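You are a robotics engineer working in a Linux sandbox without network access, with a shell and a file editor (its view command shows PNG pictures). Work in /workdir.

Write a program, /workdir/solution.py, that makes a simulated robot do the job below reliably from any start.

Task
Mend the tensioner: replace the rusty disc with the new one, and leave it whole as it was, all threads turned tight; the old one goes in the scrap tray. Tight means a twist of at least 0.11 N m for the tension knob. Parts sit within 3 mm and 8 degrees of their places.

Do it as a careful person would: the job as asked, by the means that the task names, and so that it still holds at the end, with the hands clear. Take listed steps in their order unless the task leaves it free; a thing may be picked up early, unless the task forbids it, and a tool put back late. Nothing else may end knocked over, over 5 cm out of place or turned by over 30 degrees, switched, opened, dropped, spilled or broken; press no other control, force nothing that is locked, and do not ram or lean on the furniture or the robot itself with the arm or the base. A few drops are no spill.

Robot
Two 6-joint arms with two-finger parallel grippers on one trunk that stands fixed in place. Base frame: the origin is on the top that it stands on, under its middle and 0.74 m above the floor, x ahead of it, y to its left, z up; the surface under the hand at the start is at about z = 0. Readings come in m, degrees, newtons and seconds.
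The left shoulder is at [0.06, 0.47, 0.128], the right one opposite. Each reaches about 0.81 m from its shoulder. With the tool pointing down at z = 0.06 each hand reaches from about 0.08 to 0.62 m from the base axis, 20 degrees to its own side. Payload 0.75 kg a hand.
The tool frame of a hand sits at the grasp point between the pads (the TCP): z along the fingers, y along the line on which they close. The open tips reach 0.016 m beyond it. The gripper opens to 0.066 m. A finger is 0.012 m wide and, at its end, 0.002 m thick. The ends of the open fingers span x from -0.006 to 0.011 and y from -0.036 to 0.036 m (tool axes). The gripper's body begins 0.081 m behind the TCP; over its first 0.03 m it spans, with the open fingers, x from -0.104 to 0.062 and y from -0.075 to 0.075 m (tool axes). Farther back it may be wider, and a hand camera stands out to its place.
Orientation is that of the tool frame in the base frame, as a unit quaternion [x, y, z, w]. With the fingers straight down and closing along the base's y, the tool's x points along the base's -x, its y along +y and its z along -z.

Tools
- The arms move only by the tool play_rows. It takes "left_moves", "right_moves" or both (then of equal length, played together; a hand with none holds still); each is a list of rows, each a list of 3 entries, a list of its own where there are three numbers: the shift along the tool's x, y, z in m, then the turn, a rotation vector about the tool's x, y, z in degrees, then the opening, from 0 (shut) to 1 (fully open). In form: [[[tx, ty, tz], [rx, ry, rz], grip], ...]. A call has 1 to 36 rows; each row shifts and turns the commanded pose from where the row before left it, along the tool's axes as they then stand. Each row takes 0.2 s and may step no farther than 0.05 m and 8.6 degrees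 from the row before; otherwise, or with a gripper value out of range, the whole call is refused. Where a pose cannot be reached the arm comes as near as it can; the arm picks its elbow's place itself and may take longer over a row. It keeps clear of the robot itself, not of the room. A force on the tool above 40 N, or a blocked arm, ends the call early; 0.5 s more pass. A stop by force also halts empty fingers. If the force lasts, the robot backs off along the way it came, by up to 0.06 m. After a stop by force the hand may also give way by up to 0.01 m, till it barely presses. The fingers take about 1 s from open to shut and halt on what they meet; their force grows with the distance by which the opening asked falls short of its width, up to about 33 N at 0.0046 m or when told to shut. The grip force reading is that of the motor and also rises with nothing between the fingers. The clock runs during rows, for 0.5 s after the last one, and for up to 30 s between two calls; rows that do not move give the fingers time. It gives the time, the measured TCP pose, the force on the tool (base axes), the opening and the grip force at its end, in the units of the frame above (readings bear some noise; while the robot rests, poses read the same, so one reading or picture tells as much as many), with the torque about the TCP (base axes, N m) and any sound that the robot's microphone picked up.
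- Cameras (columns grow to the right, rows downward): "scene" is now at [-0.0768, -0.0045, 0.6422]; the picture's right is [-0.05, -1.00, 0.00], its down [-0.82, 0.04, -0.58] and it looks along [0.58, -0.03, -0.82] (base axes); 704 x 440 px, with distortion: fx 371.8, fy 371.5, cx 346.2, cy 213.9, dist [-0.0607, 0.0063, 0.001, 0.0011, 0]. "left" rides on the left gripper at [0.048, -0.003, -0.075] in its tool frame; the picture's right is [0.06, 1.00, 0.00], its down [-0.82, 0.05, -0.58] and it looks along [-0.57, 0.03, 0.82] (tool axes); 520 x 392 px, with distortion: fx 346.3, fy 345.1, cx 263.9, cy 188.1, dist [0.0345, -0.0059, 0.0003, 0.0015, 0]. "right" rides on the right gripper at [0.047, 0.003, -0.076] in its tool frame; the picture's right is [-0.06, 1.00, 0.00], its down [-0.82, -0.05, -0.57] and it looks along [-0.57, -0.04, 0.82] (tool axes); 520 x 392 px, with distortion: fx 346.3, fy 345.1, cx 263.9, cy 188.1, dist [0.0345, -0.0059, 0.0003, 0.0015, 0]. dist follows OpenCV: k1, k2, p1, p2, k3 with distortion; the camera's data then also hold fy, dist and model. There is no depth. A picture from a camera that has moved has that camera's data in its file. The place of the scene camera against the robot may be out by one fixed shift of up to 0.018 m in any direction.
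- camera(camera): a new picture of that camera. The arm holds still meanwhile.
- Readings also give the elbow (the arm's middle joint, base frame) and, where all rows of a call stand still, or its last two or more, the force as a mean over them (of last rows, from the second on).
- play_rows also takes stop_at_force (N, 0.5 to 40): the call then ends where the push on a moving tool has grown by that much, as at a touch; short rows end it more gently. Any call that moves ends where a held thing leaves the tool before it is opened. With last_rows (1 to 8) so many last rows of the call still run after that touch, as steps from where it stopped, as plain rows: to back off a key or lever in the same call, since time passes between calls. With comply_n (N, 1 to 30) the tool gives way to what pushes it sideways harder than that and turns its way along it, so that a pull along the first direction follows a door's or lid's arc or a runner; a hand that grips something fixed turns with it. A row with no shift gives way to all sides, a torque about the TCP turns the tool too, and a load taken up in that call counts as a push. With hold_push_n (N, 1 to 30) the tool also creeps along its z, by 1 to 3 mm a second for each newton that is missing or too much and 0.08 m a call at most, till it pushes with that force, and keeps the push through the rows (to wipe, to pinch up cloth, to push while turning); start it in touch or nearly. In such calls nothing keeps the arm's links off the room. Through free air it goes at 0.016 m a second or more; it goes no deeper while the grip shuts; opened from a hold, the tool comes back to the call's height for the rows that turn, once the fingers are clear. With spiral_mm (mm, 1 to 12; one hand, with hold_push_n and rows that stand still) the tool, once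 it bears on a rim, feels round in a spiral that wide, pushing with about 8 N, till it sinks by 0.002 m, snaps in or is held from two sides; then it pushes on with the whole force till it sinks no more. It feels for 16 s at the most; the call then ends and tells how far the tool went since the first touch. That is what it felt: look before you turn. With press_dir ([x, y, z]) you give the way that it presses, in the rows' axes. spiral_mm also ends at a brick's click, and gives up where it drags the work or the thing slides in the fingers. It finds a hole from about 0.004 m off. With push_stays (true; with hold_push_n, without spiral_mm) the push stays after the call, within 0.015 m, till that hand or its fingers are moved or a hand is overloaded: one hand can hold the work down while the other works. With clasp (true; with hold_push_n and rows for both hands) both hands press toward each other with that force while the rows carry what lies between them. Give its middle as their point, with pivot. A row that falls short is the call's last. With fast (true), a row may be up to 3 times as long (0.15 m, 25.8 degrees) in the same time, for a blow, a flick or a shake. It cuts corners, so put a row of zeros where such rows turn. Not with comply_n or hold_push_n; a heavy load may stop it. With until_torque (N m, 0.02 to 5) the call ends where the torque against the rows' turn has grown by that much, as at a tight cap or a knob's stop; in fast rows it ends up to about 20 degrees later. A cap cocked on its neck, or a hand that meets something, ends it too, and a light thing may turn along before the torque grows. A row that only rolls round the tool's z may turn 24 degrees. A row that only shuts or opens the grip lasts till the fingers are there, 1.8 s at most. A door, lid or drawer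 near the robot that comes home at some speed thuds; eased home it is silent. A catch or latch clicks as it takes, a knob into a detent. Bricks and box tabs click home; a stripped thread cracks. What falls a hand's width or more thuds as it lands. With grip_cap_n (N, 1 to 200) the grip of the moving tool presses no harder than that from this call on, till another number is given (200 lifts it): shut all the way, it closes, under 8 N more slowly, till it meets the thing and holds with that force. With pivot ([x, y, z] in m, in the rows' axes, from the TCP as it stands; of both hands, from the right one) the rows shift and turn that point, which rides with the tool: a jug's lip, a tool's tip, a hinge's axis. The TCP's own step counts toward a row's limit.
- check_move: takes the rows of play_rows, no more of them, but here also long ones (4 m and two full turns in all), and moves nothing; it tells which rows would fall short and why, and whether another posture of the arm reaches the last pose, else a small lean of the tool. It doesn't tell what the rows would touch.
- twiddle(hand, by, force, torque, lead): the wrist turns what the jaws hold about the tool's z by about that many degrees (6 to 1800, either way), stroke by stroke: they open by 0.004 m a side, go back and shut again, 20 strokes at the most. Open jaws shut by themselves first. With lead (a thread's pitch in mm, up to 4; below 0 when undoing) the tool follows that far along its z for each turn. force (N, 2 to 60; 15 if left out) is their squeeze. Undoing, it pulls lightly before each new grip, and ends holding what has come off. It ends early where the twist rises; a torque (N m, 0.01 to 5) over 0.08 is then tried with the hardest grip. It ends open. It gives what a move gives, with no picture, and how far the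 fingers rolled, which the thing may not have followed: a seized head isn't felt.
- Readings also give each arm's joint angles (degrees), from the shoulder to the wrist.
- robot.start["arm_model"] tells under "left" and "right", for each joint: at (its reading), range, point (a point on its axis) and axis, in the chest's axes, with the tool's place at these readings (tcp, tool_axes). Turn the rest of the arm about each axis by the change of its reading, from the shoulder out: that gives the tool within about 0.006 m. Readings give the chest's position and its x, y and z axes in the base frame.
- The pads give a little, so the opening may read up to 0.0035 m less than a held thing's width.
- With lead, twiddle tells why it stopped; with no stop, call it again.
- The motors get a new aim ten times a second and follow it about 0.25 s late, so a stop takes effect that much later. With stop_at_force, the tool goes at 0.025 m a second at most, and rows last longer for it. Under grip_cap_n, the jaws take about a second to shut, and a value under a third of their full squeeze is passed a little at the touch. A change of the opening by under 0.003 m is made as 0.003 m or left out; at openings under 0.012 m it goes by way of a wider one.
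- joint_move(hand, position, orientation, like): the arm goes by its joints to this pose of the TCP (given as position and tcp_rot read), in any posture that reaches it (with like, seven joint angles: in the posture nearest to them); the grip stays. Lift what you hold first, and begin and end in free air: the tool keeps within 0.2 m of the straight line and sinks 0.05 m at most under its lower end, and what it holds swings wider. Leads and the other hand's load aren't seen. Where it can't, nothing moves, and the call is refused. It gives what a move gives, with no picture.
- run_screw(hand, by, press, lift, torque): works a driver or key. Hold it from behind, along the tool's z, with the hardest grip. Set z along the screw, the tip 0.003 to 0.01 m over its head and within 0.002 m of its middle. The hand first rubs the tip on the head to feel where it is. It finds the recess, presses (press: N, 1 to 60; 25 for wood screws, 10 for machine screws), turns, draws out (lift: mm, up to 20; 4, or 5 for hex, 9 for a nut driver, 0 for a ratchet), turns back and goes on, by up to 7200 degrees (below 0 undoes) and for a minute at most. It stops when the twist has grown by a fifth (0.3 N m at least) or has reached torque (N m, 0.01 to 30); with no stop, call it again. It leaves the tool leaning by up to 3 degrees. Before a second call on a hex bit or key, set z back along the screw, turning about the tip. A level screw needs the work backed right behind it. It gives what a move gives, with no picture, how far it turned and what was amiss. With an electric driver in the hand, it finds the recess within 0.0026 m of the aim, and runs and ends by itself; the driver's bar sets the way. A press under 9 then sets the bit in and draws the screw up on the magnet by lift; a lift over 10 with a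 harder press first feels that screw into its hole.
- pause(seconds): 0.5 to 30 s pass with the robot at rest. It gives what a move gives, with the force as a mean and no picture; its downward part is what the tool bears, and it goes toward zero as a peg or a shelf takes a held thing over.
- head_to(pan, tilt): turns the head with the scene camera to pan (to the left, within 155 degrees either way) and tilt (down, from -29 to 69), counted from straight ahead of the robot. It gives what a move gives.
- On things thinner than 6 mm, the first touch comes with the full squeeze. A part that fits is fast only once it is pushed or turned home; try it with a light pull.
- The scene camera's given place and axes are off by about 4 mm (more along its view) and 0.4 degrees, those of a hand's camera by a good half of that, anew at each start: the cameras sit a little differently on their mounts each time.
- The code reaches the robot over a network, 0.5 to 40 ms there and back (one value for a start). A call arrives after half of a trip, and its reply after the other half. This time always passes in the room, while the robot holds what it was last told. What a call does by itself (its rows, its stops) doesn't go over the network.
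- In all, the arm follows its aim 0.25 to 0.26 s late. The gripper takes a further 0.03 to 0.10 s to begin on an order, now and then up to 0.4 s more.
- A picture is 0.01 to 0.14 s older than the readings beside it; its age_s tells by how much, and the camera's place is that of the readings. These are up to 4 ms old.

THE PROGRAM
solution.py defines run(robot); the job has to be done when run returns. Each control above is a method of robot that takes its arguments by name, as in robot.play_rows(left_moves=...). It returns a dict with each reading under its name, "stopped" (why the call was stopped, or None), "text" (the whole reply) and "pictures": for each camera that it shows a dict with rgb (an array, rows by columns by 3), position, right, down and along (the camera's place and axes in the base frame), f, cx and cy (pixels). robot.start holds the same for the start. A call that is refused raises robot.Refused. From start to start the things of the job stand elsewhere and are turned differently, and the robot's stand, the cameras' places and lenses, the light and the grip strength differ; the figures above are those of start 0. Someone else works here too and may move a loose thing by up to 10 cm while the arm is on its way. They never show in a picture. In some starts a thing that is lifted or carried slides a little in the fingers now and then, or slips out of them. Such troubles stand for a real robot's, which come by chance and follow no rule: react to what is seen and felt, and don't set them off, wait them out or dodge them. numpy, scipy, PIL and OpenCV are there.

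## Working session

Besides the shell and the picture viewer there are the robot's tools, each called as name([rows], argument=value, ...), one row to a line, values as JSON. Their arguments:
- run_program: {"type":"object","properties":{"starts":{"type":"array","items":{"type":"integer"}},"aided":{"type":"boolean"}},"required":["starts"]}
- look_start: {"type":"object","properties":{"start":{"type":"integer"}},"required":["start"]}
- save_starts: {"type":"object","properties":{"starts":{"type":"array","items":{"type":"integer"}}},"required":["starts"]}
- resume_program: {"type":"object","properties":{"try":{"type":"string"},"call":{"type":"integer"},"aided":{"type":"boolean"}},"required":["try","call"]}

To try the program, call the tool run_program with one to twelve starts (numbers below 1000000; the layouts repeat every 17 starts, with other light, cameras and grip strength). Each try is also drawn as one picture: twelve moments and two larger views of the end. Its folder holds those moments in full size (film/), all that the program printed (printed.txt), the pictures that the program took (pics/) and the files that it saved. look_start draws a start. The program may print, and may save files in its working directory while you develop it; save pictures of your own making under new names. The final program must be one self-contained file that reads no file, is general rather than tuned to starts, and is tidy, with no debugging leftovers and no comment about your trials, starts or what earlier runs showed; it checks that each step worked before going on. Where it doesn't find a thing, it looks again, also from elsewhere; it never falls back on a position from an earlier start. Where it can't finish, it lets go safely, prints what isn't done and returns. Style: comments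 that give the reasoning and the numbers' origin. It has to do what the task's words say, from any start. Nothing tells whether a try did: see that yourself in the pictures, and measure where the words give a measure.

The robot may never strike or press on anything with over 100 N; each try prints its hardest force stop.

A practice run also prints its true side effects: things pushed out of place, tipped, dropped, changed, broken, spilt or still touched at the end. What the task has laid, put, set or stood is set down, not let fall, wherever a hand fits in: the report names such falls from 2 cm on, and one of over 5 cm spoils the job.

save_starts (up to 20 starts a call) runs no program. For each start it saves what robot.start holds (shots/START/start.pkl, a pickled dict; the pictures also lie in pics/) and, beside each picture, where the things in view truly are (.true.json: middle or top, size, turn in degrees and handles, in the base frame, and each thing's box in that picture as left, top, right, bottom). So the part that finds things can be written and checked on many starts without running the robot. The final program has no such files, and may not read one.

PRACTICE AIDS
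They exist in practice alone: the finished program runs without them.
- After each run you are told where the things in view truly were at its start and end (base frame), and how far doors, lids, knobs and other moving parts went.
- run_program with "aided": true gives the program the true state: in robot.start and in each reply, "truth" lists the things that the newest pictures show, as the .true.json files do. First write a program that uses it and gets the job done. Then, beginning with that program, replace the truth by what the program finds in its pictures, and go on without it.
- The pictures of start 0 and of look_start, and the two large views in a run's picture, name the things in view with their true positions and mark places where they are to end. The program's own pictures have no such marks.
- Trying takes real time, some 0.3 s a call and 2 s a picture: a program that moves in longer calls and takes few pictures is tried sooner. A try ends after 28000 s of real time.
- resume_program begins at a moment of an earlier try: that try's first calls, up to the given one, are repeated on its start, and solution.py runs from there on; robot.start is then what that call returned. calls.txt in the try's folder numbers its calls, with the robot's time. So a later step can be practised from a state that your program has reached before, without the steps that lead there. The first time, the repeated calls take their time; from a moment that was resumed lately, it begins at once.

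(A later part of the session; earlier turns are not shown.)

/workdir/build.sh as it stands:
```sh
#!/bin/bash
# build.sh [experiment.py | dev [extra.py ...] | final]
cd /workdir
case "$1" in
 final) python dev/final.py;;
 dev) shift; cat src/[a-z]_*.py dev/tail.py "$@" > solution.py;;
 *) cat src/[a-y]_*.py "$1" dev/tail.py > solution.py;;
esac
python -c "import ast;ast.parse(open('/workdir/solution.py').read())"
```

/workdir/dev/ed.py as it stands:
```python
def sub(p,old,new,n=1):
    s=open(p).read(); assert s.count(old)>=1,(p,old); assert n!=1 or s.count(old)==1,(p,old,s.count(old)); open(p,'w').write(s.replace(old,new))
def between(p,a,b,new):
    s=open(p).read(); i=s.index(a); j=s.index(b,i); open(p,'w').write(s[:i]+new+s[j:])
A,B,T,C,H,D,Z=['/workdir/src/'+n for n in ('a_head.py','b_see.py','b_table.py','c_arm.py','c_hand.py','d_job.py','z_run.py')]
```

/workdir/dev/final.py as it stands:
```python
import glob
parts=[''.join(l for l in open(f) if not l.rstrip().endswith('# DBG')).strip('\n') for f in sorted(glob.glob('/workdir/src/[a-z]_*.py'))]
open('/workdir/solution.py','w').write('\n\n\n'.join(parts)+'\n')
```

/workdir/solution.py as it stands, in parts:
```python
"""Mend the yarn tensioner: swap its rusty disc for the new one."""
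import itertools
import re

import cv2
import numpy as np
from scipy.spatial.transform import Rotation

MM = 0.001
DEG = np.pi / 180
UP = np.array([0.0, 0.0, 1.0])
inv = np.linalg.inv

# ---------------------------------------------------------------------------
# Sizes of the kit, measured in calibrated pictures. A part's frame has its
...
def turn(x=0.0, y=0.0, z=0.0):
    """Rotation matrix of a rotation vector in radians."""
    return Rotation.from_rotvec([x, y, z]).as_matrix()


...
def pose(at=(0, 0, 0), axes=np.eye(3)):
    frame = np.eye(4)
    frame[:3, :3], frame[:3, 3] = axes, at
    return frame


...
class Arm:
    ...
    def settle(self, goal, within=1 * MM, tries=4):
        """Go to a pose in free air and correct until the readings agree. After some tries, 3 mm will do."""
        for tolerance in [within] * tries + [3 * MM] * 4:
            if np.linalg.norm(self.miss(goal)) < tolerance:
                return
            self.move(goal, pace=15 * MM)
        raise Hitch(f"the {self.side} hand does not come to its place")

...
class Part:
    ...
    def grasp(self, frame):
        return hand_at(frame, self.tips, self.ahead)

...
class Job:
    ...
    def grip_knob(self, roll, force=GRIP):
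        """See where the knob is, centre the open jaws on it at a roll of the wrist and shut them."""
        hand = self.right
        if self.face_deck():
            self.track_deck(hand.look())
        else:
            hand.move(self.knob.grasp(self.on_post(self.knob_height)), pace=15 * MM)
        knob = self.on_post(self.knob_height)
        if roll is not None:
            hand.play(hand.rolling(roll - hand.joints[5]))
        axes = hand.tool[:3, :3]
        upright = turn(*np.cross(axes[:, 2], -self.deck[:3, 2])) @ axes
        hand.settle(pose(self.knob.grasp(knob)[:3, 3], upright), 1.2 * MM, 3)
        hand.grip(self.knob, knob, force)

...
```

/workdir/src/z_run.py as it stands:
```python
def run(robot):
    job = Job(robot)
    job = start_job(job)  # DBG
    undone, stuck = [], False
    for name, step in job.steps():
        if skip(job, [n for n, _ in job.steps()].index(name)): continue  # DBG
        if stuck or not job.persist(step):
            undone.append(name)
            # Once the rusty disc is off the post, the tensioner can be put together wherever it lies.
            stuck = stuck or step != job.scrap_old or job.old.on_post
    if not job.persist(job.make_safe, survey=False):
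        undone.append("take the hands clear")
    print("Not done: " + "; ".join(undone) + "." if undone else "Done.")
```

```bash
cd /workdir && PYTHONPATH=dev python - <<'E'
from ed import *
sub(A,'''"""Mend the yarn tensioner: swap its rusty disc for the new one."""
''','''"""Mend the yarn tensioner: swap its rusty disc for the new one.

The tensioner is a white deck with four posts. On each sit two discs, a cup with
a spring in it, and a threaded knob. The right hand unscrews the knob over the
rusty disc and stands knob and cup on the mat. The rusty disc goes by way of the
mat to the left hand, on whose side the scrap tray is. Then the new disc, the cup
and the knob go onto the post, and the knob is turned tight.

Things are found by fitting outlines of known size to pictures: first to the
head's, then, for the last millimetres, to the hand's own. Each step checks its
result by sight, grip width or force. After a hitch the hands are freed, the
table is surveyed anew, and the step is tried again.
"""
''')
sub(D,'''        upright = turn(*np.cross(axes[:, 2], -self.deck[:3, 2])) @ axes
        hand.settle(pose(self.knob.grasp(knob)[:3, 3], upright), 1.2 * MM, 3)''','''        along_post = turn(*np.cross(axes[:, 2], -self.deck[:3, 2])) @ axes
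        hand.settle(pose(self.knob.grasp(knob)[:3, 3], along_post), 1.2 * MM, 3)''')
E
./build.sh final && awk 'length>118{print FILENAME":"FNR": "length}' solution.py; wc solution.py; python - <<'E'
import ast,re,collections
src=open('/workdir/solution.py').read(); t=ast.parse(src)
names=collections.Counter(re.findall(r'[A-Za-z_]\w*',src))
for n in ast.walk(t):
    if isinstance(n,(ast.FunctionDef,ast.ClassDef)) and names[n.name]<2: print('unused',n.name)
    if isinstance(n,ast.Name) and isinstance(n.ctx,ast.Store) and names[n.id]<2: print('unused var',n.id)
    if isinstance(n,ast.Attribute) and isinstance(n.ctx,ast.Store) and names[n.attr]<2: print('unused attr',n.attr)
    if isinstance(n,ast.FunctionDef):
        st={x.id for x in ast.walk(n) if isinstance(x,ast.Name) and isinstance(x.ctx,ast.Store)}|{a.arg for a in n.args.args}
        ld={x.id for x in ast.walk(n) if isinstance(x,ast.Name) and isinstance(x.ctx,ast.Load)}
        u=st-ld-{'_','self'}
        if u: print(n.name,u)
print([w for w in ('dbg','keep','DBG','skip','start_job','truth') if names[w]])
E
./build.sh dev
```

```text
 1529  9607 75613 solution.py
unused run
['keep']
```

run_program(starts=[600,601,602,603,604,605,606,607,608,609,610,611], aided=true)

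```text
start 600: the program ran to its end; ended at 484 s after 305 calls; force stops 0; side effects: none; picture: runs/023_start600/film.png
truly, at the start (base frame, m): tensioner deck middle [0.216, -0.039, 0.061], turned -93.0 degrees; disc middle [0.22, 0.051, 0.07], turned -93.0 degrees; disc middle [0.22, 0.051, 0.074], turned -93.0 degrees; spring cup middle [0.22, 0.05, 0.08], turned -93.0 degrees; disc middle [0.218, -0.009, 0.066], turned -93.0 degrees; disc middle [0.218, -0.01, 0.07], turned -93.0 degrees; spring cup middle [0.218, -0.01, 0.075], turned -93.0 degrees; disc middle [0.215, -0.068, 0.061], turned -92.0 degrees; new disc middle [0.156, -0.253, 0.021], turned 88.0 degrees; spring cup middle [0.215, -0.069, 0.07], turned -92.0 degrees; disc middle [0.212, -0.128, 0.056], turned -94.0 degrees; disc middle [0.212, -0.129, 0.06], turned -94.0 degrees; spring cup middle [0.212, -0.129, 0.065], turned -94.0 degrees; tension knob middle [0.222, 0.048, 0.108], turned -93.0 degrees; tension knob middle [0.219, -0.012, 0.103], turned -93.0 degrees; tension knob middle [0.217, -0.072, 0.098], turned -93.0 degrees
truly, at the end (base frame, m): tensioner deck middle [0.218, -0.039, 0.061], turned -94.0 degrees; disc middle [0.224, 0.05, 0.07], turned -94.0 degrees; disc middle [0.224, 0.05, 0.074], turned -94.0 degrees; spring cup middle [0.224, 0.05, 0.08], turned -94.0 degrees; disc middle [0.22, -0.01, 0.066], turned -95.0 degrees; disc middle [0.22, -0.01, 0.07], turned -95.0 degrees; spring cup middle [0.22, -0.011, 0.075], turned -95.0 degrees; disc middle [0.216, -0.069, 0.061], turned -95.0 degrees; new disc middle [0.216, -0.07, 0.065], turned 88.0 degrees; spring cup middle [0.217, -0.07, 0.07], turned -114.0 degrees; disc middle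 [0.212, -0.129, 0.056], turned -95.0 degrees; disc middle [0.212, -0.129, 0.06], turned -95.0 degrees; spring cup middle [0.212, -0.129, 0.066], turned -95.0 degrees; tension knob middle [0.226, 0.047, 0.108], turned -94.0 degrees; tension knob middle [0.222, -0.013, 0.103], turned -94.0 degrees; tension knob middle [0.218, -0.072, 0.098], turned 125.0 degrees
Hitch: the rusty disc slipped.
Done.
calls 306 real 1323

start 601: the program ran to its end; ended at 482 s after 306 calls; force stops 0; side effects: none; picture: runs/023_start601/film.png
truly, at the start (base frame, m): tensioner deck middle [0.265, -0.04, 0.051], turned -90.0 degrees; disc middle [0.265, 0.05, 0.053], turned -90.0 degrees; disc middle [0.265, 0.05, 0.057], turned -90.0 degrees; spring cup middle [0.265, 0.05, 0.062], turned -90.0 degrees; tension spring middle [0.265, 0.05, 0.071], turned -90.0 degrees; disc middle [0.265, -0.01, 0.053], turned -90.0 degrees; disc middle [0.265, -0.01, 0.057], turned -90.0 degrees; spring cup middle [0.265, -0.01, 0.062], turned -90.0 degrees; disc middle [0.265, -0.07, 0.053], turned -90.0 degrees; new disc middle [0.213, -0.182, 0.021], turned 89.0 degrees; spring cup middle [0.265, -0.07, 0.062], turned -90.0 degrees; tension spring middle [0.265, -0.07, 0.071], turned -90.0 degrees; disc middle [0.265, -0.13, 0.053], turned -90.0 degrees; disc middle [0.265, -0.13, 0.057], turned -90.0 degrees; spring cup middle [0.265, -0.13, 0.062], turned -90.0 degrees; tension knob middle [0.265, 0.05, 0.09], turned -90.0 degrees
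truly, at the end (base frame, m): tensioner deck middle [0.265, -0.039, 0.051], turned -90.0 degrees; disc middle [0.265, 0.051, 0.053], turned -90.0 degrees; disc middle [0.265, 0.051, 0.057], turned -90.0 degrees; spring cup middle [0.265, 0.051, 0.062], turned -90.0 degrees; disc middle [0.265, -0.009, 0.053], turned -90.0 degrees; disc middle [0.265, -0.009, 0.057], turned -90.0 degrees; spring cup middle [0.265, -0.009, 0.062], turned -90.0 degrees; disc middle [0.265, -0.07, 0.053], turned -90.0 degrees; new disc middle [0.265, -0.07, 0.057], turned 36.0 degrees; spring cup middle [0.265, -0.07, 0.062], turned -90.0 degrees; disc middle [0.265, -0.129, 0.053], turned -90.0 degrees; disc middle [0.265, -0.129, 0.057], turned -90.0 degrees; spring cup middle [0.265, -0.129, 0.062], turned -90.0 degrees; tension knob middle [0.265, 0.051, 0.09], turned -90.0 degrees; tension knob middle [0.265, -0.009, 0.09], turned -90.0 degrees; tension knob middle [0.265, -0.069, 0.09], turned -177.0 degrees
Done.
calls 307 real 1189

start 602: the program ran to its end; ended at 362 s after 232 calls; force stops 0; side effects: none; picture: runs/023_start602/film.png
truly, at the start (base frame, m): tensioner deck middle [0.274, -0.092, 0.055], turned -86.0 degrees; disc middle [0.269, -0.002, 0.058], turned -86.0 degrees; disc middle [0.269, -0.002, 0.062], turned -86.0 degrees; spring cup middle [0.27, -0.002, 0.067], turned -86.0 degrees; tension spring middle [0.271, -0.002, 0.075], turned -86.0 degrees; disc middle [0.273, -0.062, 0.058], turned -86.0 degrees; disc middle [0.273, -0.062, 0.062], turned -86.0 degrees; spring cup middle [0.274, -0.062, 0.067], turned -86.0 degrees; tension spring middle [0.275, -0.062, 0.075], turned -86.0 degrees; disc middle [0.277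, -0.122, 0.058], turned -86.0 degrees; new disc middle [0.235, -0.222, 0.023], turned 87.0 degrees; spring cup middle [0.278, -0.122, 0.067], turned -86.0 degrees; disc middle [0.28, -0.182, 0.058], turned -86.0 degrees; disc middle [0.281, -0.182, 0.062], turned -86.0 degrees; spring cup middle [0.282, -0.182, 0.067], turned -86.0 degrees; tension knob middle [0.274, -0.002, 0.095], turned -86.0 degrees
truly, at the end (base frame, m): tensioner deck middle [0.277, -0.093, 0.054], turned -84.0 degrees; disc middle [0.268, -0.004, 0.057], turned -84.0 degrees; disc middle [0.268, -0.004, 0.061], turned -84.0 degrees; spring cup middle [0.269, -0.004, 0.066], turned -84.0 degrees; disc middle [0.274, -0.063, 0.057], turned -84.0 degrees; disc middle [0.275, -0.063, 0.061], turned -84.0 degrees; spring cup middle [0.275, -0.063, 0.066], turned -84.0 degrees; disc middle [0.281, -0.123, 0.057], turned -84.0 degrees; new disc middle [0.235, -0.222, 0.025], turned 78.0 degrees; spring cup middle [0.396, -0.153, 0.015], turned -56.0 degrees; tension spring middle [0.396, -0.153, 0.023], turned -56.0 degrees; disc middle [0.287, -0.183, 0.057], turned -84.0 degrees; disc middle [0.288, -0.183, 0.061], turned -84.0 degrees; spring cup middle [0.288, -0.183, 0.066], turned -84.0 degrees; tension spring middle [0.289, -0.182, 0.074], turned -84.0 degrees; tension knob middle [0.272, -0.003, 0.094], turned -84.0 degrees
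Hitch: the new disc is not where it was.
Hitch: the new disc is not in sight or not in reach.
Hitch: the new disc is not in sight or not in reach.
Hitch: the new disc is not in sight or not in reach.
Hitch: the new disc is not in sight or not in reach.
Hitch: the new disc is not in sight or not in reach.
Not done: put the new disc on; put the cup and spring back; put the knob back and tighten it.
calls 233 real 684

start 603: the program ran to its end; ended at 642 s after 394 calls; force stops 0; side effects: none; picture: runs/023_start603/film.png
truly, at the start (base frame, m): tensioner deck middle [0.315, -0.041, 0.059], turned -90.0 degrees; disc middle [0.315, 0.048, 0.068], turned -90.0 degrees; disc middle [0.315, 0.048, 0.072], turned -90.0 degrees; spring cup middle [0.315, 0.048, 0.078], turned -90.0 degrees; tension spring middle [0.315, 0.047, 0.086], turned -90.0 degrees; disc middle [0.315, -0.011, 0.064], turned -90.0 degrees; disc middle [0.315, -0.011, 0.068], turned -90.0 degrees; spring cup middle [0.315, -0.012, 0.073], turned -90.0 degrees; tension spring middle [0.315, -0.012, 0.082], turned -90.0 degrees; disc middle [0.315, -0.071, 0.059], turned -90.0 degrees; new disc middle [0.276, -0.289, 0.021], turned 90.0 degrees; spring cup middle [0.315, -0.072, 0.069], turned -90.0 degrees; tension spring middle [0.315, -0.072, 0.077], turned -90.0 degrees; disc middle [0.315, -0.13, 0.055], turned -90.0 degrees; disc middle [0.315, -0.131, 0.059], turned -90.0 degrees; spring cup middle [0.315, -0.131, 0.064], turned -90.0 degrees
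truly, at the end (base frame, m): tensioner deck middle [0.318, -0.042, 0.059], turned -91.0 degrees; disc middle [0.319, 0.048, 0.072], turned -91.0 degrees; spring cup middle [0.319, 0.047, 0.078], turned -91.0 degrees; disc middle [0.318, -0.012, 0.068], turned -91.0 degrees; spring cup middle [0.318, -0.012, 0.073], turned -92.0 degrees; new disc middle [0.317, -0.072, 0.063], turned 90.0 degrees; spring cup middle [0.317, -0.073, 0.069], turned -90.0 degrees; disc middle [0.316, -0.131, 0.059], turned -91.0 degrees; spring cup middle [0.316, -0.132, 0.064], turned -91.0 degrees; tension knob middle [0.319, 0.045, 0.106], turned -91.0 degrees; tension knob middle [0.318, -0.015, 0.101], turned -91.0 degrees; tension knob middle [0.317, -0.074, 0.096], turned -160.0 degrees; tension knob middle [0.316, -0.134, 0.092], turned -91.0 degrees; rusty disc middle [0.31, 0.14, 0.015], turned 145.0 degrees; scrap tray top [0.307, 0.131, 0.013], turned -90.0 degrees; yellow t-shirt middle [0.459, 0.465, 0.036], its own corners (two of the hem, then the upper outer ends) [[0.455, 0.544, 0.005], [0.463, 0.472, 0.005], [0.361, 0.416, 0.005], [0.536, 0.52, 0.005]], the middle of its top edge [0.436, 0.381, 0.009], 21% lying open
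Hitch: the spring cup does not go down to its seat.
Done.
calls 395 real 1573

start 604: the program ran to its end; ended at 506 s after 325 calls; force stops 0; side effects: none; picture: runs/023_start604/film.png
truly, at the start (base frame, m): tensioner deck middle [0.265, -0.09, 0.051], turned -90.0 degrees; disc middle [0.265, 0.0, 0.053], turned -90.0 degrees; disc middle [0.265, 0.0, 0.057], turned -90.0 degrees; spring cup middle [0.265, 0.0, 0.062], turned -90.0 degrees; disc middle [0.265, -0.06, 0.053], turned -90.0 degrees; disc middle [0.265, -0.06, 0.057], turned -90.0 degrees; spring cup middle [0.265, -0.06, 0.062], turned -90.0 degrees; disc middle [0.265, -0.12, 0.053], turned -90.0 degrees; new disc middle [0.184, -0.271, 0.021], turned 85.0 degrees; spring cup middle [0.265, -0.12, 0.062], turned -90.0 degrees; disc middle [0.265, -0.18, 0.053], turned -90.0 degrees; disc middle [0.265, -0.18, 0.057], turned -90.0 degrees; spring cup middle [0.265, -0.18, 0.062], turned -90.0 degrees; tension knob middle [0.265, 0.0, 0.09], turned -90.0 degrees; tension knob middle [0.265, -0.06, 0.09], turned -90.0 degrees; tension knob middle [0.265, -0.12, 0.09], turned -90.0 degrees
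truly, at the end (base frame, m): tensioner deck middle [0.266, -0.089, 0.051], turned -90.0 degrees; disc middle [0.266, 0.001, 0.053], turned -90.0 degrees; disc middle [0.266, 0.001, 0.057], turned -90.0 degrees; spring cup middle [0.266, 0.001, 0.062], turned -90.0 degrees; disc middle [0.266, -0.059, 0.053], turned -90.0 degrees; disc middle [0.266, -0.059, 0.057], turned -90.0 degrees; spring cup middle [0.266, -0.059, 0.062], turned -90.0 degrees; disc middle [0.266, -0.119, 0.053], turned -91.0 degrees; new disc middle [0.266, -0.119, 0.057], turned 82.0 degrees; spring cup middle [0.265, -0.119, 0.062], turned -90.0 degrees; disc middle [0.266, -0.179, 0.053], turned -90.0 degrees; disc middle [0.266, -0.179, 0.057], turned -90.0 degrees; spring cup middle [0.266, -0.179, 0.062], turned -90.0 degrees; tension knob middle [0.266, 0.001, 0.09], turned -90.0 degrees; tension knob middle [0.266, -0.059, 0.09], turned -90.0 degrees; tension knob middle [0.266, -0.119, 0.09], turned -169.0 degrees
Done.
calls 326 real 1249

start 605: the program ran to its end; ended at 435 s after 267 calls; force stops 0; side effects: none; picture: runs/023_start605/film.png
truly, at the start (base frame, m): tensioner deck middle [0.215, -0.04, 0.051], turned -90.0 degrees; disc middle [0.215, 0.05, 0.057], turned -90.0 degrees; disc middle [0.215, -0.01, 0.057], turned -90.0 degrees; spring cup middle [0.215, -0.01, 0.062], turned -90.0 degrees; new disc middle [0.165, -0.244, 0.021], turned 89.0 degrees; spring cup middle [0.215, -0.07, 0.062], turned -90.0 degrees; disc middle [0.215, -0.13, 0.057], turned -90.0 degrees; spring cup middle [0.215, -0.13, 0.062], turned -90.0 degrees; tension knob middle [0.215, 0.05, 0.09], turned -90.0 degrees; tension knob middle [0.215,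 -0.01, 0.09], turned -90.0 degrees; tension knob middle [0.215, -0.07, 0.09], turned -90.0 degrees; tension knob middle [0.215, -0.13, 0.09], turned -90.0 degrees; rusty disc middle [0.215, -0.07, 0.057], turned -90.0 degrees; scrap tray top [0.2, 0.175, 0.013], turned -91.0 degrees; scrap tray middle [0.2, 0.175, 0.019], turned -91.0 degrees; tensioner board middle [0.237, -0.045, 0.015], turned -91.0 degrees
truly, at the end (base frame, m): tensioner deck middle [0.215, -0.04, 0.051], turned -90.0 degrees; disc middle [0.215, 0.05, 0.057], turned -90.0 degrees; spring cup middle [0.215, 0.05, 0.062], turned -90.0 degrees; disc middle [0.215, -0.01, 0.057], turned -90.0 degrees; spring cup middle [0.215, -0.01, 0.062], turned -90.0 degrees; new disc middle [0.216, -0.071, 0.057], turned 88.0 degrees; spring cup middle [0.215, -0.071, 0.062], turned -90.0 degrees; disc middle [0.215, -0.13, 0.057], turned -90.0 degrees; spring cup middle [0.215, -0.13, 0.062], turned -90.0 degrees; tension knob middle [0.215, 0.05, 0.09], turned -90.0 degrees; tension knob middle [0.215, -0.01, 0.09], turned -90.0 degrees; tension knob middle [0.215, -0.07, 0.09], turned 171.0 degrees; tension knob middle [0.215, -0.13, 0.09], turned -90.0 degrees; rusty disc middle [0.201, 0.178, 0.015], turned -92.0 degrees; scrap tray top [0.2, 0.175, 0.013], turned -91.0 degrees; yellow t-shirt middle [0.359, 0.465, 0.036], its own corners (two of the hem, then the upper outer ends) [[0.355, 0.544, 0.005], [0.363, 0.472, 0.005], [0.261, 0.416, 0.005], [0.436, 0.52, 0.005]], the middle of its top edge [0.336, 0.381, 0.009], 21% lying open
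Done.
calls 268 real 1090

start 606: the program ran to its end; ended at 429 s after 281 calls; force stops 0; side effects: none; picture: runs/023_start606/film.png
truly, at the start (base frame, m): tensioner deck middle [0.215, -0.04, 0.051], turned -90.0 degrees; disc middle [0.215, 0.05, 0.057], turned -90.0 degrees; spring cup middle [0.215, 0.05, 0.062], turned -90.0 degrees; disc middle [0.215, -0.01, 0.057], turned -90.0 degrees; spring cup middle [0.215, -0.01, 0.062], turned -90.0 degrees; new disc middle [0.161, -0.261, 0.021], turned 90.0 degrees; spring cup middle [0.215, -0.07, 0.062], turned -90.0 degrees; disc middle [0.215, -0.13, 0.057], turned -90.0 degrees; spring cup middle [0.215, -0.13, 0.062], turned -90.0 degrees; tension knob middle [0.215, 0.05, 0.09], turned -90.0 degrees; tension knob middle [0.215, -0.01, 0.09], turned -90.0 degrees; tension knob middle [0.215, -0.07, 0.09], turned -90.0 degrees; tension knob middle [0.215, -0.13, 0.09], turned -90.0 degrees; rusty disc middle [0.215, -0.07, 0.057], turned -90.0 degrees; scrap tray top [0.188, 0.159, 0.013], turned -90.0 degrees; yellow t-shirt middle [0.359, 0.465, 0.036], its own corners (two of the hem, then the upper outer ends) [[0.355, 0.544, 0.005], [0.363, 0.472, 0.005], [0.261, 0.416, 0.005], [0.436, 0.52, 0.005]], the middle of its top edge [0.336, 0.381, 0.009], 21% lying open
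truly, at the end (base frame, m): tensioner deck middle [0.215, -0.041, 0.051], turned -90.0 degrees; disc middle [0.215, 0.049, 0.057], turned -90.0 degrees; spring cup middle [0.215, 0.049, 0.062], turned -90.0 degrees; disc middle [0.215, -0.011, 0.057], turned -90.0 degrees; spring cup middle [0.215, -0.011, 0.062], turned -90.0 degrees; disc middle [0.215, -0.072, 0.053], turned -94.0 degrees; new disc middle [0.398, -0.034, 0.007], turned 68.0 degrees; spring cup middle [0.215, -0.199, 0.015], turned 18.0 degrees; tension spring middle [0.215, -0.199, 0.023], turned -3.0 degrees; disc middle [0.214, -0.131, 0.057], turned -90.0 degrees; spring cup middle [0.214, -0.131, 0.062], turned -90.0 degrees; tension knob middle [0.215, 0.049, 0.09], turned -90.0 degrees; tension knob middle [0.215, -0.011, 0.09], turned -90.0 degrees; tension knob middle [0.3, -0.107, 0.018], turned -179.0 degrees; tension knob middle [0.214, -0.131, 0.09], turned -90.0 degrees; rusty disc middle [0.189, 0.157, 0.015], turned -90.0 degrees
Hitch: the new disc slipped.
Hitch: the new disc is not between the jaws.
Hitch: the new disc is not in sight or not in reach.
Hitch: the new disc is not between the jaws.
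Hitch: the new disc is not in sight or not in reach.
Hitch: the new disc is not between the jaws.
Not done: put the new disc on; put the cup and spring back; put the knob back and tighten it.
calls 282 real 785

start 607: the program ran to its end; ended at 464 s after 296 calls; force stops 0; side effects: none; picture: runs/023_start607/film.png
truly, at the start (base frame, m): tensioner deck middle [0.315, -0.04, 0.051], turned -90.0 degrees; disc middle [0.315, 0.05, 0.053], turned -90.0 degrees; disc middle [0.315, 0.05, 0.057], turned -90.0 degrees; spring cup middle [0.315, 0.05, 0.062], turned -90.0 degrees; tension spring middle [0.315, 0.05, 0.071], turned -90.0 degrees; disc middle [0.315, -0.01, 0.053], turned -90.0 degrees; disc middle [0.315, -0.01, 0.057], turned -90.0 degrees; spring cup middle [0.315, -0.01, 0.062], turned -90.0 degrees; tension spring middle [0.315, -0.01, 0.071], turned -90.0 degrees; disc middle [0.315, -0.07, 0.053], turned -90.0 degrees; new disc middle [0.221, -0.257, 0.021], turned 84.0 degrees; spring cup middle [0.315, -0.07, 0.062], turned -90.0 degrees; tension spring middle [0.315, -0.07, 0.071], turned -90.0 degrees; disc middle [0.315, -0.13, 0.053], turned -90.0 degrees; disc middle [0.315, -0.13, 0.057], turned -90.0 degrees; spring cup middle [0.315, -0.13, 0.062], turned -90.0 degrees
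truly, at the end (base frame, m): tensioner deck middle [0.315, -0.041, 0.051], turned -90.0 degrees; disc middle [0.315, 0.049, 0.053], turned -90.0 degrees; disc middle [0.315, 0.049, 0.057], turned -90.0 degrees; spring cup middle [0.315, 0.049, 0.062], turned -90.0 degrees; disc middle [0.315, -0.011, 0.053], turned -90.0 degrees; disc middle [0.315, -0.011, 0.057], turned -90.0 degrees; spring cup middle [0.315, -0.011, 0.062], turned -90.0 degrees; disc middle [0.315, -0.07, 0.053], turned -91.0 degrees; new disc middle [0.315, -0.07, 0.057], turned 83.0 degrees; spring cup middle [0.315, -0.071, 0.062], turned -90.0 degrees; disc middle [0.314, -0.131, 0.053], turned -90.0 degrees; disc middle [0.314, -0.131, 0.057], turned -90.0 degrees; spring cup middle [0.314, -0.131, 0.062], turned -90.0 degrees; tension knob middle [0.315, 0.049, 0.09], turned -90.0 degrees; tension knob middle [0.315, -0.011, 0.09], turned -90.0 degrees; tension knob middle [0.315, -0.071, 0.09], turned 180.0 degrees
Done.
calls 297 real 1095

start 608: the program ran to its end; ended at 528 s after 342 calls; force stops 0; side effects: none; picture: runs/023_start608/film.png
truly, at the start (base frame, m): tensioner deck middle [0.315, -0.09, 0.06], turned -90.0 degrees; disc middle [0.315, 0.0, 0.069], turned -90.0 degrees; disc middle [0.315, -0.001, 0.073], turned -90.0 degrees; spring cup middle [0.315, -0.001, 0.078], turned -90.0 degrees; tension spring middle [0.315, -0.002, 0.087], turned -90.0 degrees; disc middle [0.315, -0.06, 0.064], turned -90.0 degrees; disc middle [0.315, -0.061, 0.068], turned -90.0 degrees; spring cup middle [0.315, -0.061, 0.073], turned -90.0 degrees; tension spring middle [0.315, -0.062, 0.082], turned -90.0 degrees; disc middle [0.315, -0.12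, 0.059], turned -90.0 degrees; new disc middle [0.269, -0.343, 0.021], turned 89.0 degrees; spring cup middle [0.315, -0.12, 0.069], turned -90.0 degrees; disc middle [0.315, -0.181, 0.055], turned -90.0 degrees; disc middle [0.315, -0.181, 0.059], turned -90.0 degrees; spring cup middle [0.315, -0.181, 0.064], turned -90.0 degrees; tension knob middle [0.315, -0.003, 0.106], turned -90.0 degrees
truly, at the end (base frame, m): tensioner deck middle [0.317, -0.091, 0.06], turned -91.0 degrees; disc middle [0.318, -0.001, 0.069], turned -91.0 degrees; disc middle [0.318, -0.002, 0.073], turned -91.0 degrees; spring cup middle [0.318, -0.002, 0.078], turned -91.0 degrees; disc middle [0.317, -0.062, 0.068], turned -91.0 degrees; spring cup middle [0.317, -0.062, 0.073], turned -91.0 degrees; new disc middle [0.316, -0.122, 0.063], turned 88.0 degrees; spring cup middle [0.316, -0.122, 0.069], turned -92.0 degrees; disc middle [0.315, -0.181, 0.055], turned -91.0 degrees; disc middle [0.315, -0.182, 0.059], turned -91.0 degrees; spring cup middle [0.315, -0.182, 0.064], turned -91.0 degrees; tension spring middle [0.315, -0.183, 0.072], turned -91.0 degrees; tension knob middle [0.318, -0.004, 0.106], turned -91.0 degrees; tension knob middle [0.317, -0.064, 0.101], turned -91.0 degrees; tension knob middle [0.316, -0.124, 0.097], turned -154.0 degrees; tension knob middle [0.315, -0.184, 0.092], turned -91.0 degrees
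Hitch: the knob slipped.
Hitch: the rusty disc slipped.
Done.
calls 343 real 1258

start 609: the program ran to its end; ended at 424 s after 269 calls; force stops 0; side effects: none; picture: runs/023_start609/film.png
truly, at the start (base frame, m): tensioner deck middle [0.215, -0.04, 0.051], turned -90.0 degrees; disc middle [0.215, 0.05, 0.053], turned -90.0 degrees; disc middle [0.215, 0.05, 0.057], turned -90.0 degrees; spring cup middle [0.215, 0.05, 0.062], turned -90.0 degrees; disc middle [0.215, -0.01, 0.053], turned -90.0 degrees; disc middle [0.215, -0.01, 0.057], turned -90.0 degrees; spring cup middle [0.215, -0.01, 0.062], turned -90.0 degrees; disc middle [0.215, -0.07, 0.053], turned -90.0 degrees; new disc middle [0.185, -0.24, 0.021], turned 90.0 degrees; spring cup middle [0.215, -0.07, 0.062], turned -90.0 degrees; disc middle [0.215, -0.13, 0.053], turned -90.0 degrees; disc middle [0.215, -0.13, 0.057], turned -90.0 degrees; spring cup middle [0.215, -0.13, 0.062], turned -90.0 degrees; tension knob middle [0.215, 0.05, 0.09], turned -90.0 degrees; tension knob middle [0.215, -0.01, 0.09], turned -90.0 degrees; tension knob middle [0.215, -0.07, 0.09], turned -90.0 degrees
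truly, at the end (base frame, m): tensioner deck middle [0.213, -0.043, 0.051], turned -91.0 degrees; disc middle [0.215, 0.047, 0.053], turned -91.0 degrees; disc middle [0.215, 0.047, 0.057], turned -91.0 degrees; spring cup middle [0.215, 0.047, 0.062], turned -91.0 degrees; disc middle [0.214, -0.013, 0.053], turned -91.0 degrees; disc middle [0.214, -0.013, 0.057], turned -91.0 degrees; spring cup middle [0.214, -0.013, 0.062], turned -91.0 degrees; disc middle [0.213, -0.073, 0.053], turned -90.0 degrees; new disc middle [0.213, -0.073, 0.057], turned 90.0 degrees; spring cup middle [0.213, -0.072, 0.062], turned 28.0 degrees; disc middle [0.212, -0.133, 0.053], turned -91.0 degrees; disc middle [0.212, -0.133, 0.057], turned -91.0 degrees; spring cup middle [0.212, -0.133, 0.062], turned -91.0 degrees; tension knob middle [0.215, 0.047, 0.09], turned -91.0 degrees; tension knob middle [0.214, -0.013, 0.09], turned -91.0 degrees; tension knob middle [0.213, -0.073, 0.09], turned 153.0 degrees
Done.
calls 270 real 1091

start 610: the program ran to its end; ended at 451 s after 288 calls; force stops 0; side effects: none; picture: runs/023_start610/film.png
truly, at the start (base frame, m): tensioner deck middle [0.265, -0.09, 0.051], turned -90.0 degrees; disc middle [0.265, 0.0, 0.053], turned -90.0 degrees; disc middle [0.265, 0.0, 0.057], turned -90.0 degrees; spring cup middle [0.265, 0.0, 0.062], turned -90.0 degrees; tension spring middle [0.265, 0.0, 0.071], turned -90.0 degrees; disc middle [0.265, -0.06, 0.053], turned -90.0 degrees; disc middle [0.265, -0.06, 0.057], turned -90.0 degrees; spring cup middle [0.265, -0.06, 0.062], turned -90.0 degrees; tension spring middle [0.265, -0.06, 0.071], turned -90.0 degrees; disc middle [0.265, -0.12, 0.053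], turned -90.0 degrees; new disc middle [0.227, -0.234, 0.021], turned 91.0 degrees; spring cup middle [0.265, -0.12, 0.062], turned -90.0 degrees; disc middle [0.265, -0.18, 0.053], turned -90.0 degrees; disc middle [0.265, -0.18, 0.057], turned -90.0 degrees; spring cup middle [0.265, -0.18, 0.062], turned -90.0 degrees; tension knob middle [0.265, 0.0, 0.09], turned -90.0 degrees
truly, at the end (base frame, m): tensioner deck middle [0.263, -0.093, 0.051], turned -91.0 degrees; disc middle [0.265, -0.003, 0.053], turned -91.0 degrees; disc middle [0.265, -0.003, 0.057], turned -91.0 degrees; spring cup middle [0.265, -0.003, 0.062], turned -91.0 degrees; disc middle [0.264, -0.063, 0.057], turned -91.0 degrees; spring cup middle [0.264, -0.063, 0.062], turned -91.0 degrees; disc middle [0.263, -0.123, 0.053], turned -90.0 degrees; new disc middle [0.263, -0.123, 0.057], turned 33.0 degrees; spring cup middle [0.263, -0.123, 0.062], turned -91.0 degrees; disc middle [0.261, -0.183, 0.053], turned -91.0 degrees; disc middle [0.261, -0.183, 0.057], turned -91.0 degrees; spring cup middle [0.261, -0.183, 0.062], turned -91.0 degrees; tension spring middle [0.261, -0.183, 0.071], turned -91.0 degrees; tension knob middle [0.265, -0.003, 0.09], turned -91.0 degrees; tension knob middle [0.264, -0.063, 0.09], turned -91.0 degrees; tension knob middle [0.263, -0.123, 0.09], turned -170.0 degrees
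Done.
calls 289 real 1140

start 611: the program ran to its end; ended at 423 s after 278 calls; force stops 0; side effects: none; picture: runs/023_start611/film.png
truly, at the start (base frame, m): tensioner deck middle [0.315, -0.09, 0.051], turned -90.0 degrees; disc middle [0.315, 0.0, 0.053], turned -90.0 degrees; disc middle [0.315, 0.0, 0.057], turned -90.0 degrees; spring cup middle [0.315, 0.0, 0.062], turned -90.0 degrees; disc middle [0.315, -0.06, 0.053], turned -90.0 degrees; disc middle [0.315, -0.06, 0.057], turned -90.0 degrees; spring cup middle [0.315, -0.06, 0.062], turned -90.0 degrees; tension spring middle [0.315, -0.06, 0.071], turned -90.0 degrees; disc middle [0.315, -0.12, 0.053], turned -90.0 degrees; new disc middle [0.281, -0.281, 0.021], turned 94.0 degrees; spring cup middle [0.315, -0.12, 0.062], turned -90.0 degrees; disc middle [0.315, -0.18, 0.053], turned -90.0 degrees; disc middle [0.315, -0.18, 0.057], turned -90.0 degrees; spring cup middle [0.315, -0.18, 0.062], turned -90.0 degrees; tension knob middle [0.315, 0.0, 0.09], turned -90.0 degrees; tension knob middle [0.315, -0.06, 0.09], turned -90.0 degrees
truly, at the end (base frame, m): tensioner deck middle [0.315, -0.09, 0.051], turned -90.0 degrees; disc middle [0.315, 0.0, 0.057], turned -90.0 degrees; spring cup middle [0.315, 0.0, 0.062], turned -90.0 degrees; disc middle [0.315, -0.06, 0.057], turned -90.0 degrees; spring cup middle [0.315, -0.06, 0.062], turned -90.0 degrees; new disc middle [0.315, -0.12, 0.057], turned 95.0 degrees; spring cup middle [0.315, -0.12, 0.062], turned -90.0 degrees; disc middle [0.315, -0.18, 0.053], turned -90.0 degrees; disc middle [0.315, -0.18, 0.057], turned -90.0 degrees; spring cup middle [0.315, -0.18, 0.062], turned -90.0 degrees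; tension spring middle [0.315, -0.18, 0.071], turned -90.0 degrees; tension knob middle [0.315, 0.0, 0.09], turned -90.0 degrees; tension knob middle [0.315, -0.06, 0.09], turned -90.0 degrees; tension knob middle [0.315, -0.12, 0.09], turned -153.0 degrees; tension knob middle [0.315, -0.18, 0.09], turned -90.0 degrees; rusty disc middle [0.284, 0.139, 0.015], turned -89.0 degrees
Done.
calls 279 real 1087
```

```bash
cd /workdir && grep -v "       move" runs/023_start602/dbg.txt | cut -c1-190 | sed -n '1,45p;/=== step 5/,$p' | head -120
```

```text
0 === step 0 0.0
5   skew right [-0.14  2.47 -0.15] [0.  0.  0.9] [ 2.71 -1.15 -0.9 ] [0.   0.   0.85 0.  ]
7   skew right [-0.17  2.6  -0.22] [0.   0.   0.48] [ 2.55 -0.48  0.41] [0.   0.   0.92 0.  ]
9   skew right [-0.15  2.4  -0.59] [0.   0.   0.57] [ 3.11 -1.07 -0.09] [0.   0.   0.92 0.  ]
9       spot [ 0.24 -0.22  0.02] 0.9999979
9   survey [0.2686, -0.0879, 0.0146] [-0.44  8.21  3.55] new [0.238, -0.22, 0.019]
9 === step 1 12.8
9   room at new disc 0.0032
9 === step 2 12.8
11   deck [-0.19 -1.55 -0.51] [-0.2   0.    0.31] 90 0.56 [nan  1.  1.]
11   knob height 73.0022 37
14   grip knob 19.7 [ 0.29 -1.01  0.79] w 0.0255 F [ 1.6  2.7 -0.7]
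15   stroke 23.5 73.9355 [ 0.9  0.7 -0.5] 0.0255
18   deck [ 2.1   0.19 -0.71] [-0.11  0.    1.64] 44 0.41 [nan  1. nan]
21   grip knob 31.8 [ 0.12 -0.59 -0.4 ] w 0.0252 F [0.2 1.6 0.5]
22   stroke 35.5 74.8688 [ 0.   1.1 -0.3] 0.0252
25   deck [ 0.07  0.01 -0.4 ] [-0.09  0.   -0.4 ] 46 0.41 [nan  1.  1.]
28   grip knob 44.0 [ 0.22 -0.55 -0.68] w 0.0263 F [-0.3  0.  -0.1]
29   stroke 47.9 75.8022 [-1.9 -0.8 -4.4] 0.0252
32   deck [ 0.18  0.02 -0.32] [ 0.01 -0.    0.87] 46 0.4 [nan  1.  1.]
37   grip knob 58.6 [ 0.43 -0.02 -0.47] w 0.0263 F [-1.8 -1.1 -0.3]
38   stroke 62.3 76.7355 [-0.3 -0.6  0. ] 0.0263
41   deck [ 0.38 -0.36 -0.02] [-0.07  0.   -0.53] 47 0.41 [nan  1.  1.]
43   grip knob 69.1 [ 0.45 -0.54 -0.66] w 0.0263 F [-0.7 -0.2  0.3]
44   stroke 72.8 77.6688 [0.8 1.1 0.6] 0.0259
47   deck [-0.06  0.21  0.03] [ 0.01 -0.    1.18] 52 0.45 [nan  1.  1.]
50   grip knob 81.3 [ 0.42 -0.81 -0.01] w 0.0252 F [0.5 2.7 0.2]
51   stroke 85.0 78.6022 [ 1.4  2.2 -4.6] 0.0252
54   deck [-0.09 -0.33  0.05] [-0.05  0.   -1.25] 47 0.4 [nan  1.  1.]
56   grip knob 91.8 [ 0.47 -0.81 -0.04] w 0.0263 F [-0.4  0.4  0.4]
57   stroke 95.5 79.0 [ 0.6  1.8 -0.4] 0.0259
58   pull [-0.1 -0.2 -1.1]
61   park knob [0.37, -0.1, 0.009] -24.5451
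63   in hand [-0.45  0.   18.84] [-0.7  -0.03 18.62] 15 0.43
66   touch [ 0.97  1.22 -0.66] F [-1.6 -1.5 -1.1]
69   seen knob 9.8734 [ 0.34 -0.65  0.22] 27 0.56
69 === step 3 113.8
71   deck [ 0.81 -0.28  0.42] [ 0.   -0.    0.18] 55 0.39 [nan  1.  1.]
71   spring 2.2412727
76   grip spring cup 125.1 [ 0.76 -0.1   0.12] w 0.0185 F [-1.7 -1.8 -0.5]
77   park spring cup [0.394, -0.15, 0.009] 35.6314
79   in hand [ 2.53  0.   19.13] [ 2.86  0.07 19.22] 20 0.57
82   touch [-0.44 -0.69 -1.35] F [0.7 1.6 2.8]
85   seen spring cup 10.4722 [ 0.36 -0.5   0.14] 38 0.79
85 === step 4 140.1
132 === step 5 215.3
134   fetch new disc right [0.238, -0.22, 0.019] 36.5328 0.0 0.0081
136   seen new disc 19.8618 [1.44 3.55 0.86] 10 0.21
136 HITCH the new disc is not where it was
141   skew right [-0.35  2.7  -0.25] [0.  0.  0.4] [-1.26  0.28  0.17] [0. 0. 0. 0.]
143   skew right [-0.24  2.59 -0.43] [0.   0.   0.23] [-1.66  0.44  0.17] [0. 0. 0. 0.]
145   skew right [ 0.07  2.66 -0.67] [0.   0.   1.08] [-0.75 -0.61 -0.85] [0. 0. 0. 0.]
145   survey [0.273, -0.0899, 0.0135] [-0.57  6.3   6.08] new True
147       spot [ 0.24 -0.22  0.02] 0.9999986
149   seen new disc 19.3262 [1.68 1.12 0.33] 17 0.35
151       spot [ 0.35 -0.32  0.02] 0.6006477
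153   seen new disc -0.0285 [-1.8   0.09 -0.03] 1 0.02
155 HITCH the new disc is not in sight or not in reach
160   skew right [-0.17  2.42  0.07] [0.   0.   0.38] [0.49 1.23 0.7 ] [0. 0. 0. 0.]
162   skew right [-0.22  2.46 -0.19] [0.   0.   0.31] [0.07 1.24 0.07] [0. 0. 0. 0.]
164   skew right [-0.15  2.33 -0.59] [0.   0.   0.64] [ 0.58  0.41 -0.33] [0. 0. 0. 0.]
164   survey [0.2737, -0.0897, 0.0133] [-0.55  6.04  6.27] new True
166       spot [ 0.24 -0.22  0.02] 0.9999986
168   seen new disc 19.6291 [2.27 0.81 0.63] 15 0.31
170       spot [ 0.36 -0.32  0.02] 0.59680784
172   seen new disc 0.0507 [  0.35 -13.22   0.05] 6 0.12
174 HITCH the new disc is not in sight or not in reach
179   skew right [-0.18  2.56 -0.02] [0.   0.   0.31] [-0.82  2.27  0.33] [0. 0. 0. 0.]
181   skew right [-0.18  2.49 -0.05] [0.   0.   0.07] [-1.06  2.54  0.24] [0. 0. 0. 0.]
183   skew right [ 0.02  2.58 -0.42] [0.  0.  0.5] [-0.36  1.68 -0.43] [0. 0. 0. 0.]
183   survey [0.2734, -0.0894, 0.0133] [-0.51  6.19  6.29] new True
185       spot [ 0.24 -0.22  0.02] 0.9999986
187   seen new disc 19.4717 [2.23 1.49 0.47] 17 0.35
189       spot [ 0.36 -0.32  0.02] 0.5956516
191   seen new disc 0.038 [  0.02 -13.03   0.04] 6 0.12
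193 HITCH the new disc is not in sight or not in reach
198   skew right [-0.25  2.46 -0.14] [0.   0.   0.55] [ 0.33 -2.18 -0.05] [0. 0. 0. 0.]
200   skew right [-0.26  2.5  -0.3 ] [0.   0.   0.66] [-0.   -1.62 -0.12] [0. 0. 0. 0.]
202   skew right [-0.05  2.29 -0.54] [0.   0.   0.79] [ 0.27 -1.96 -0.13] [0. 0. 0. 0.]
202   survey [0.2731, -0.0893, 0.0135] [-0.63  6.13  6.11] new True
204       spot [ 0.24 -0.22  0.02] 0.9899987
206   seen new disc 19.6547 [2.15 1.2  0.65] 16 0.33
208       spot [ 0.35 -0.32  0.02] 0.58150077
210   seen new disc 0.0343 [  0.01 -13.07   0.03] 6 0.12
212 HITCH the new disc is not in sight or not in reach
217   skew right [-0.21  2.44 -0.17] [0.   0.   0.39] [-0.27  1.12  0.4 ] [0. 0. 0. 0.]
219   skew right [-0.31  2.44 -0.33] [0.   0.   0.29] [-0.97  1.23  0.11] [0. 0. 0. 0.]
221   skew right [ 0.39  2.79 -0.38] [0.   0.   1.76] [ 0.06  0.67 -1.48] [0. 0. 0. 0.]
221   survey [0.2737, -0.0893, 0.0134] [-0.57  6.13  6.16] new True
223       spot [ 0.24 -0.22  0.02] 0.9947903
225   seen new disc 19.2566 [1.88 1.71 0.26] 18 0.38
227       spot [ 0.35 -0.32  0.02] 0.61229885
229   seen new disc 0.0402 [  0.14 -13.19   0.04] 6 0.12
231 HITCH the new disc is not in sight or not in reach
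231 === step 6 358.4
231 === step 7 358.4
```

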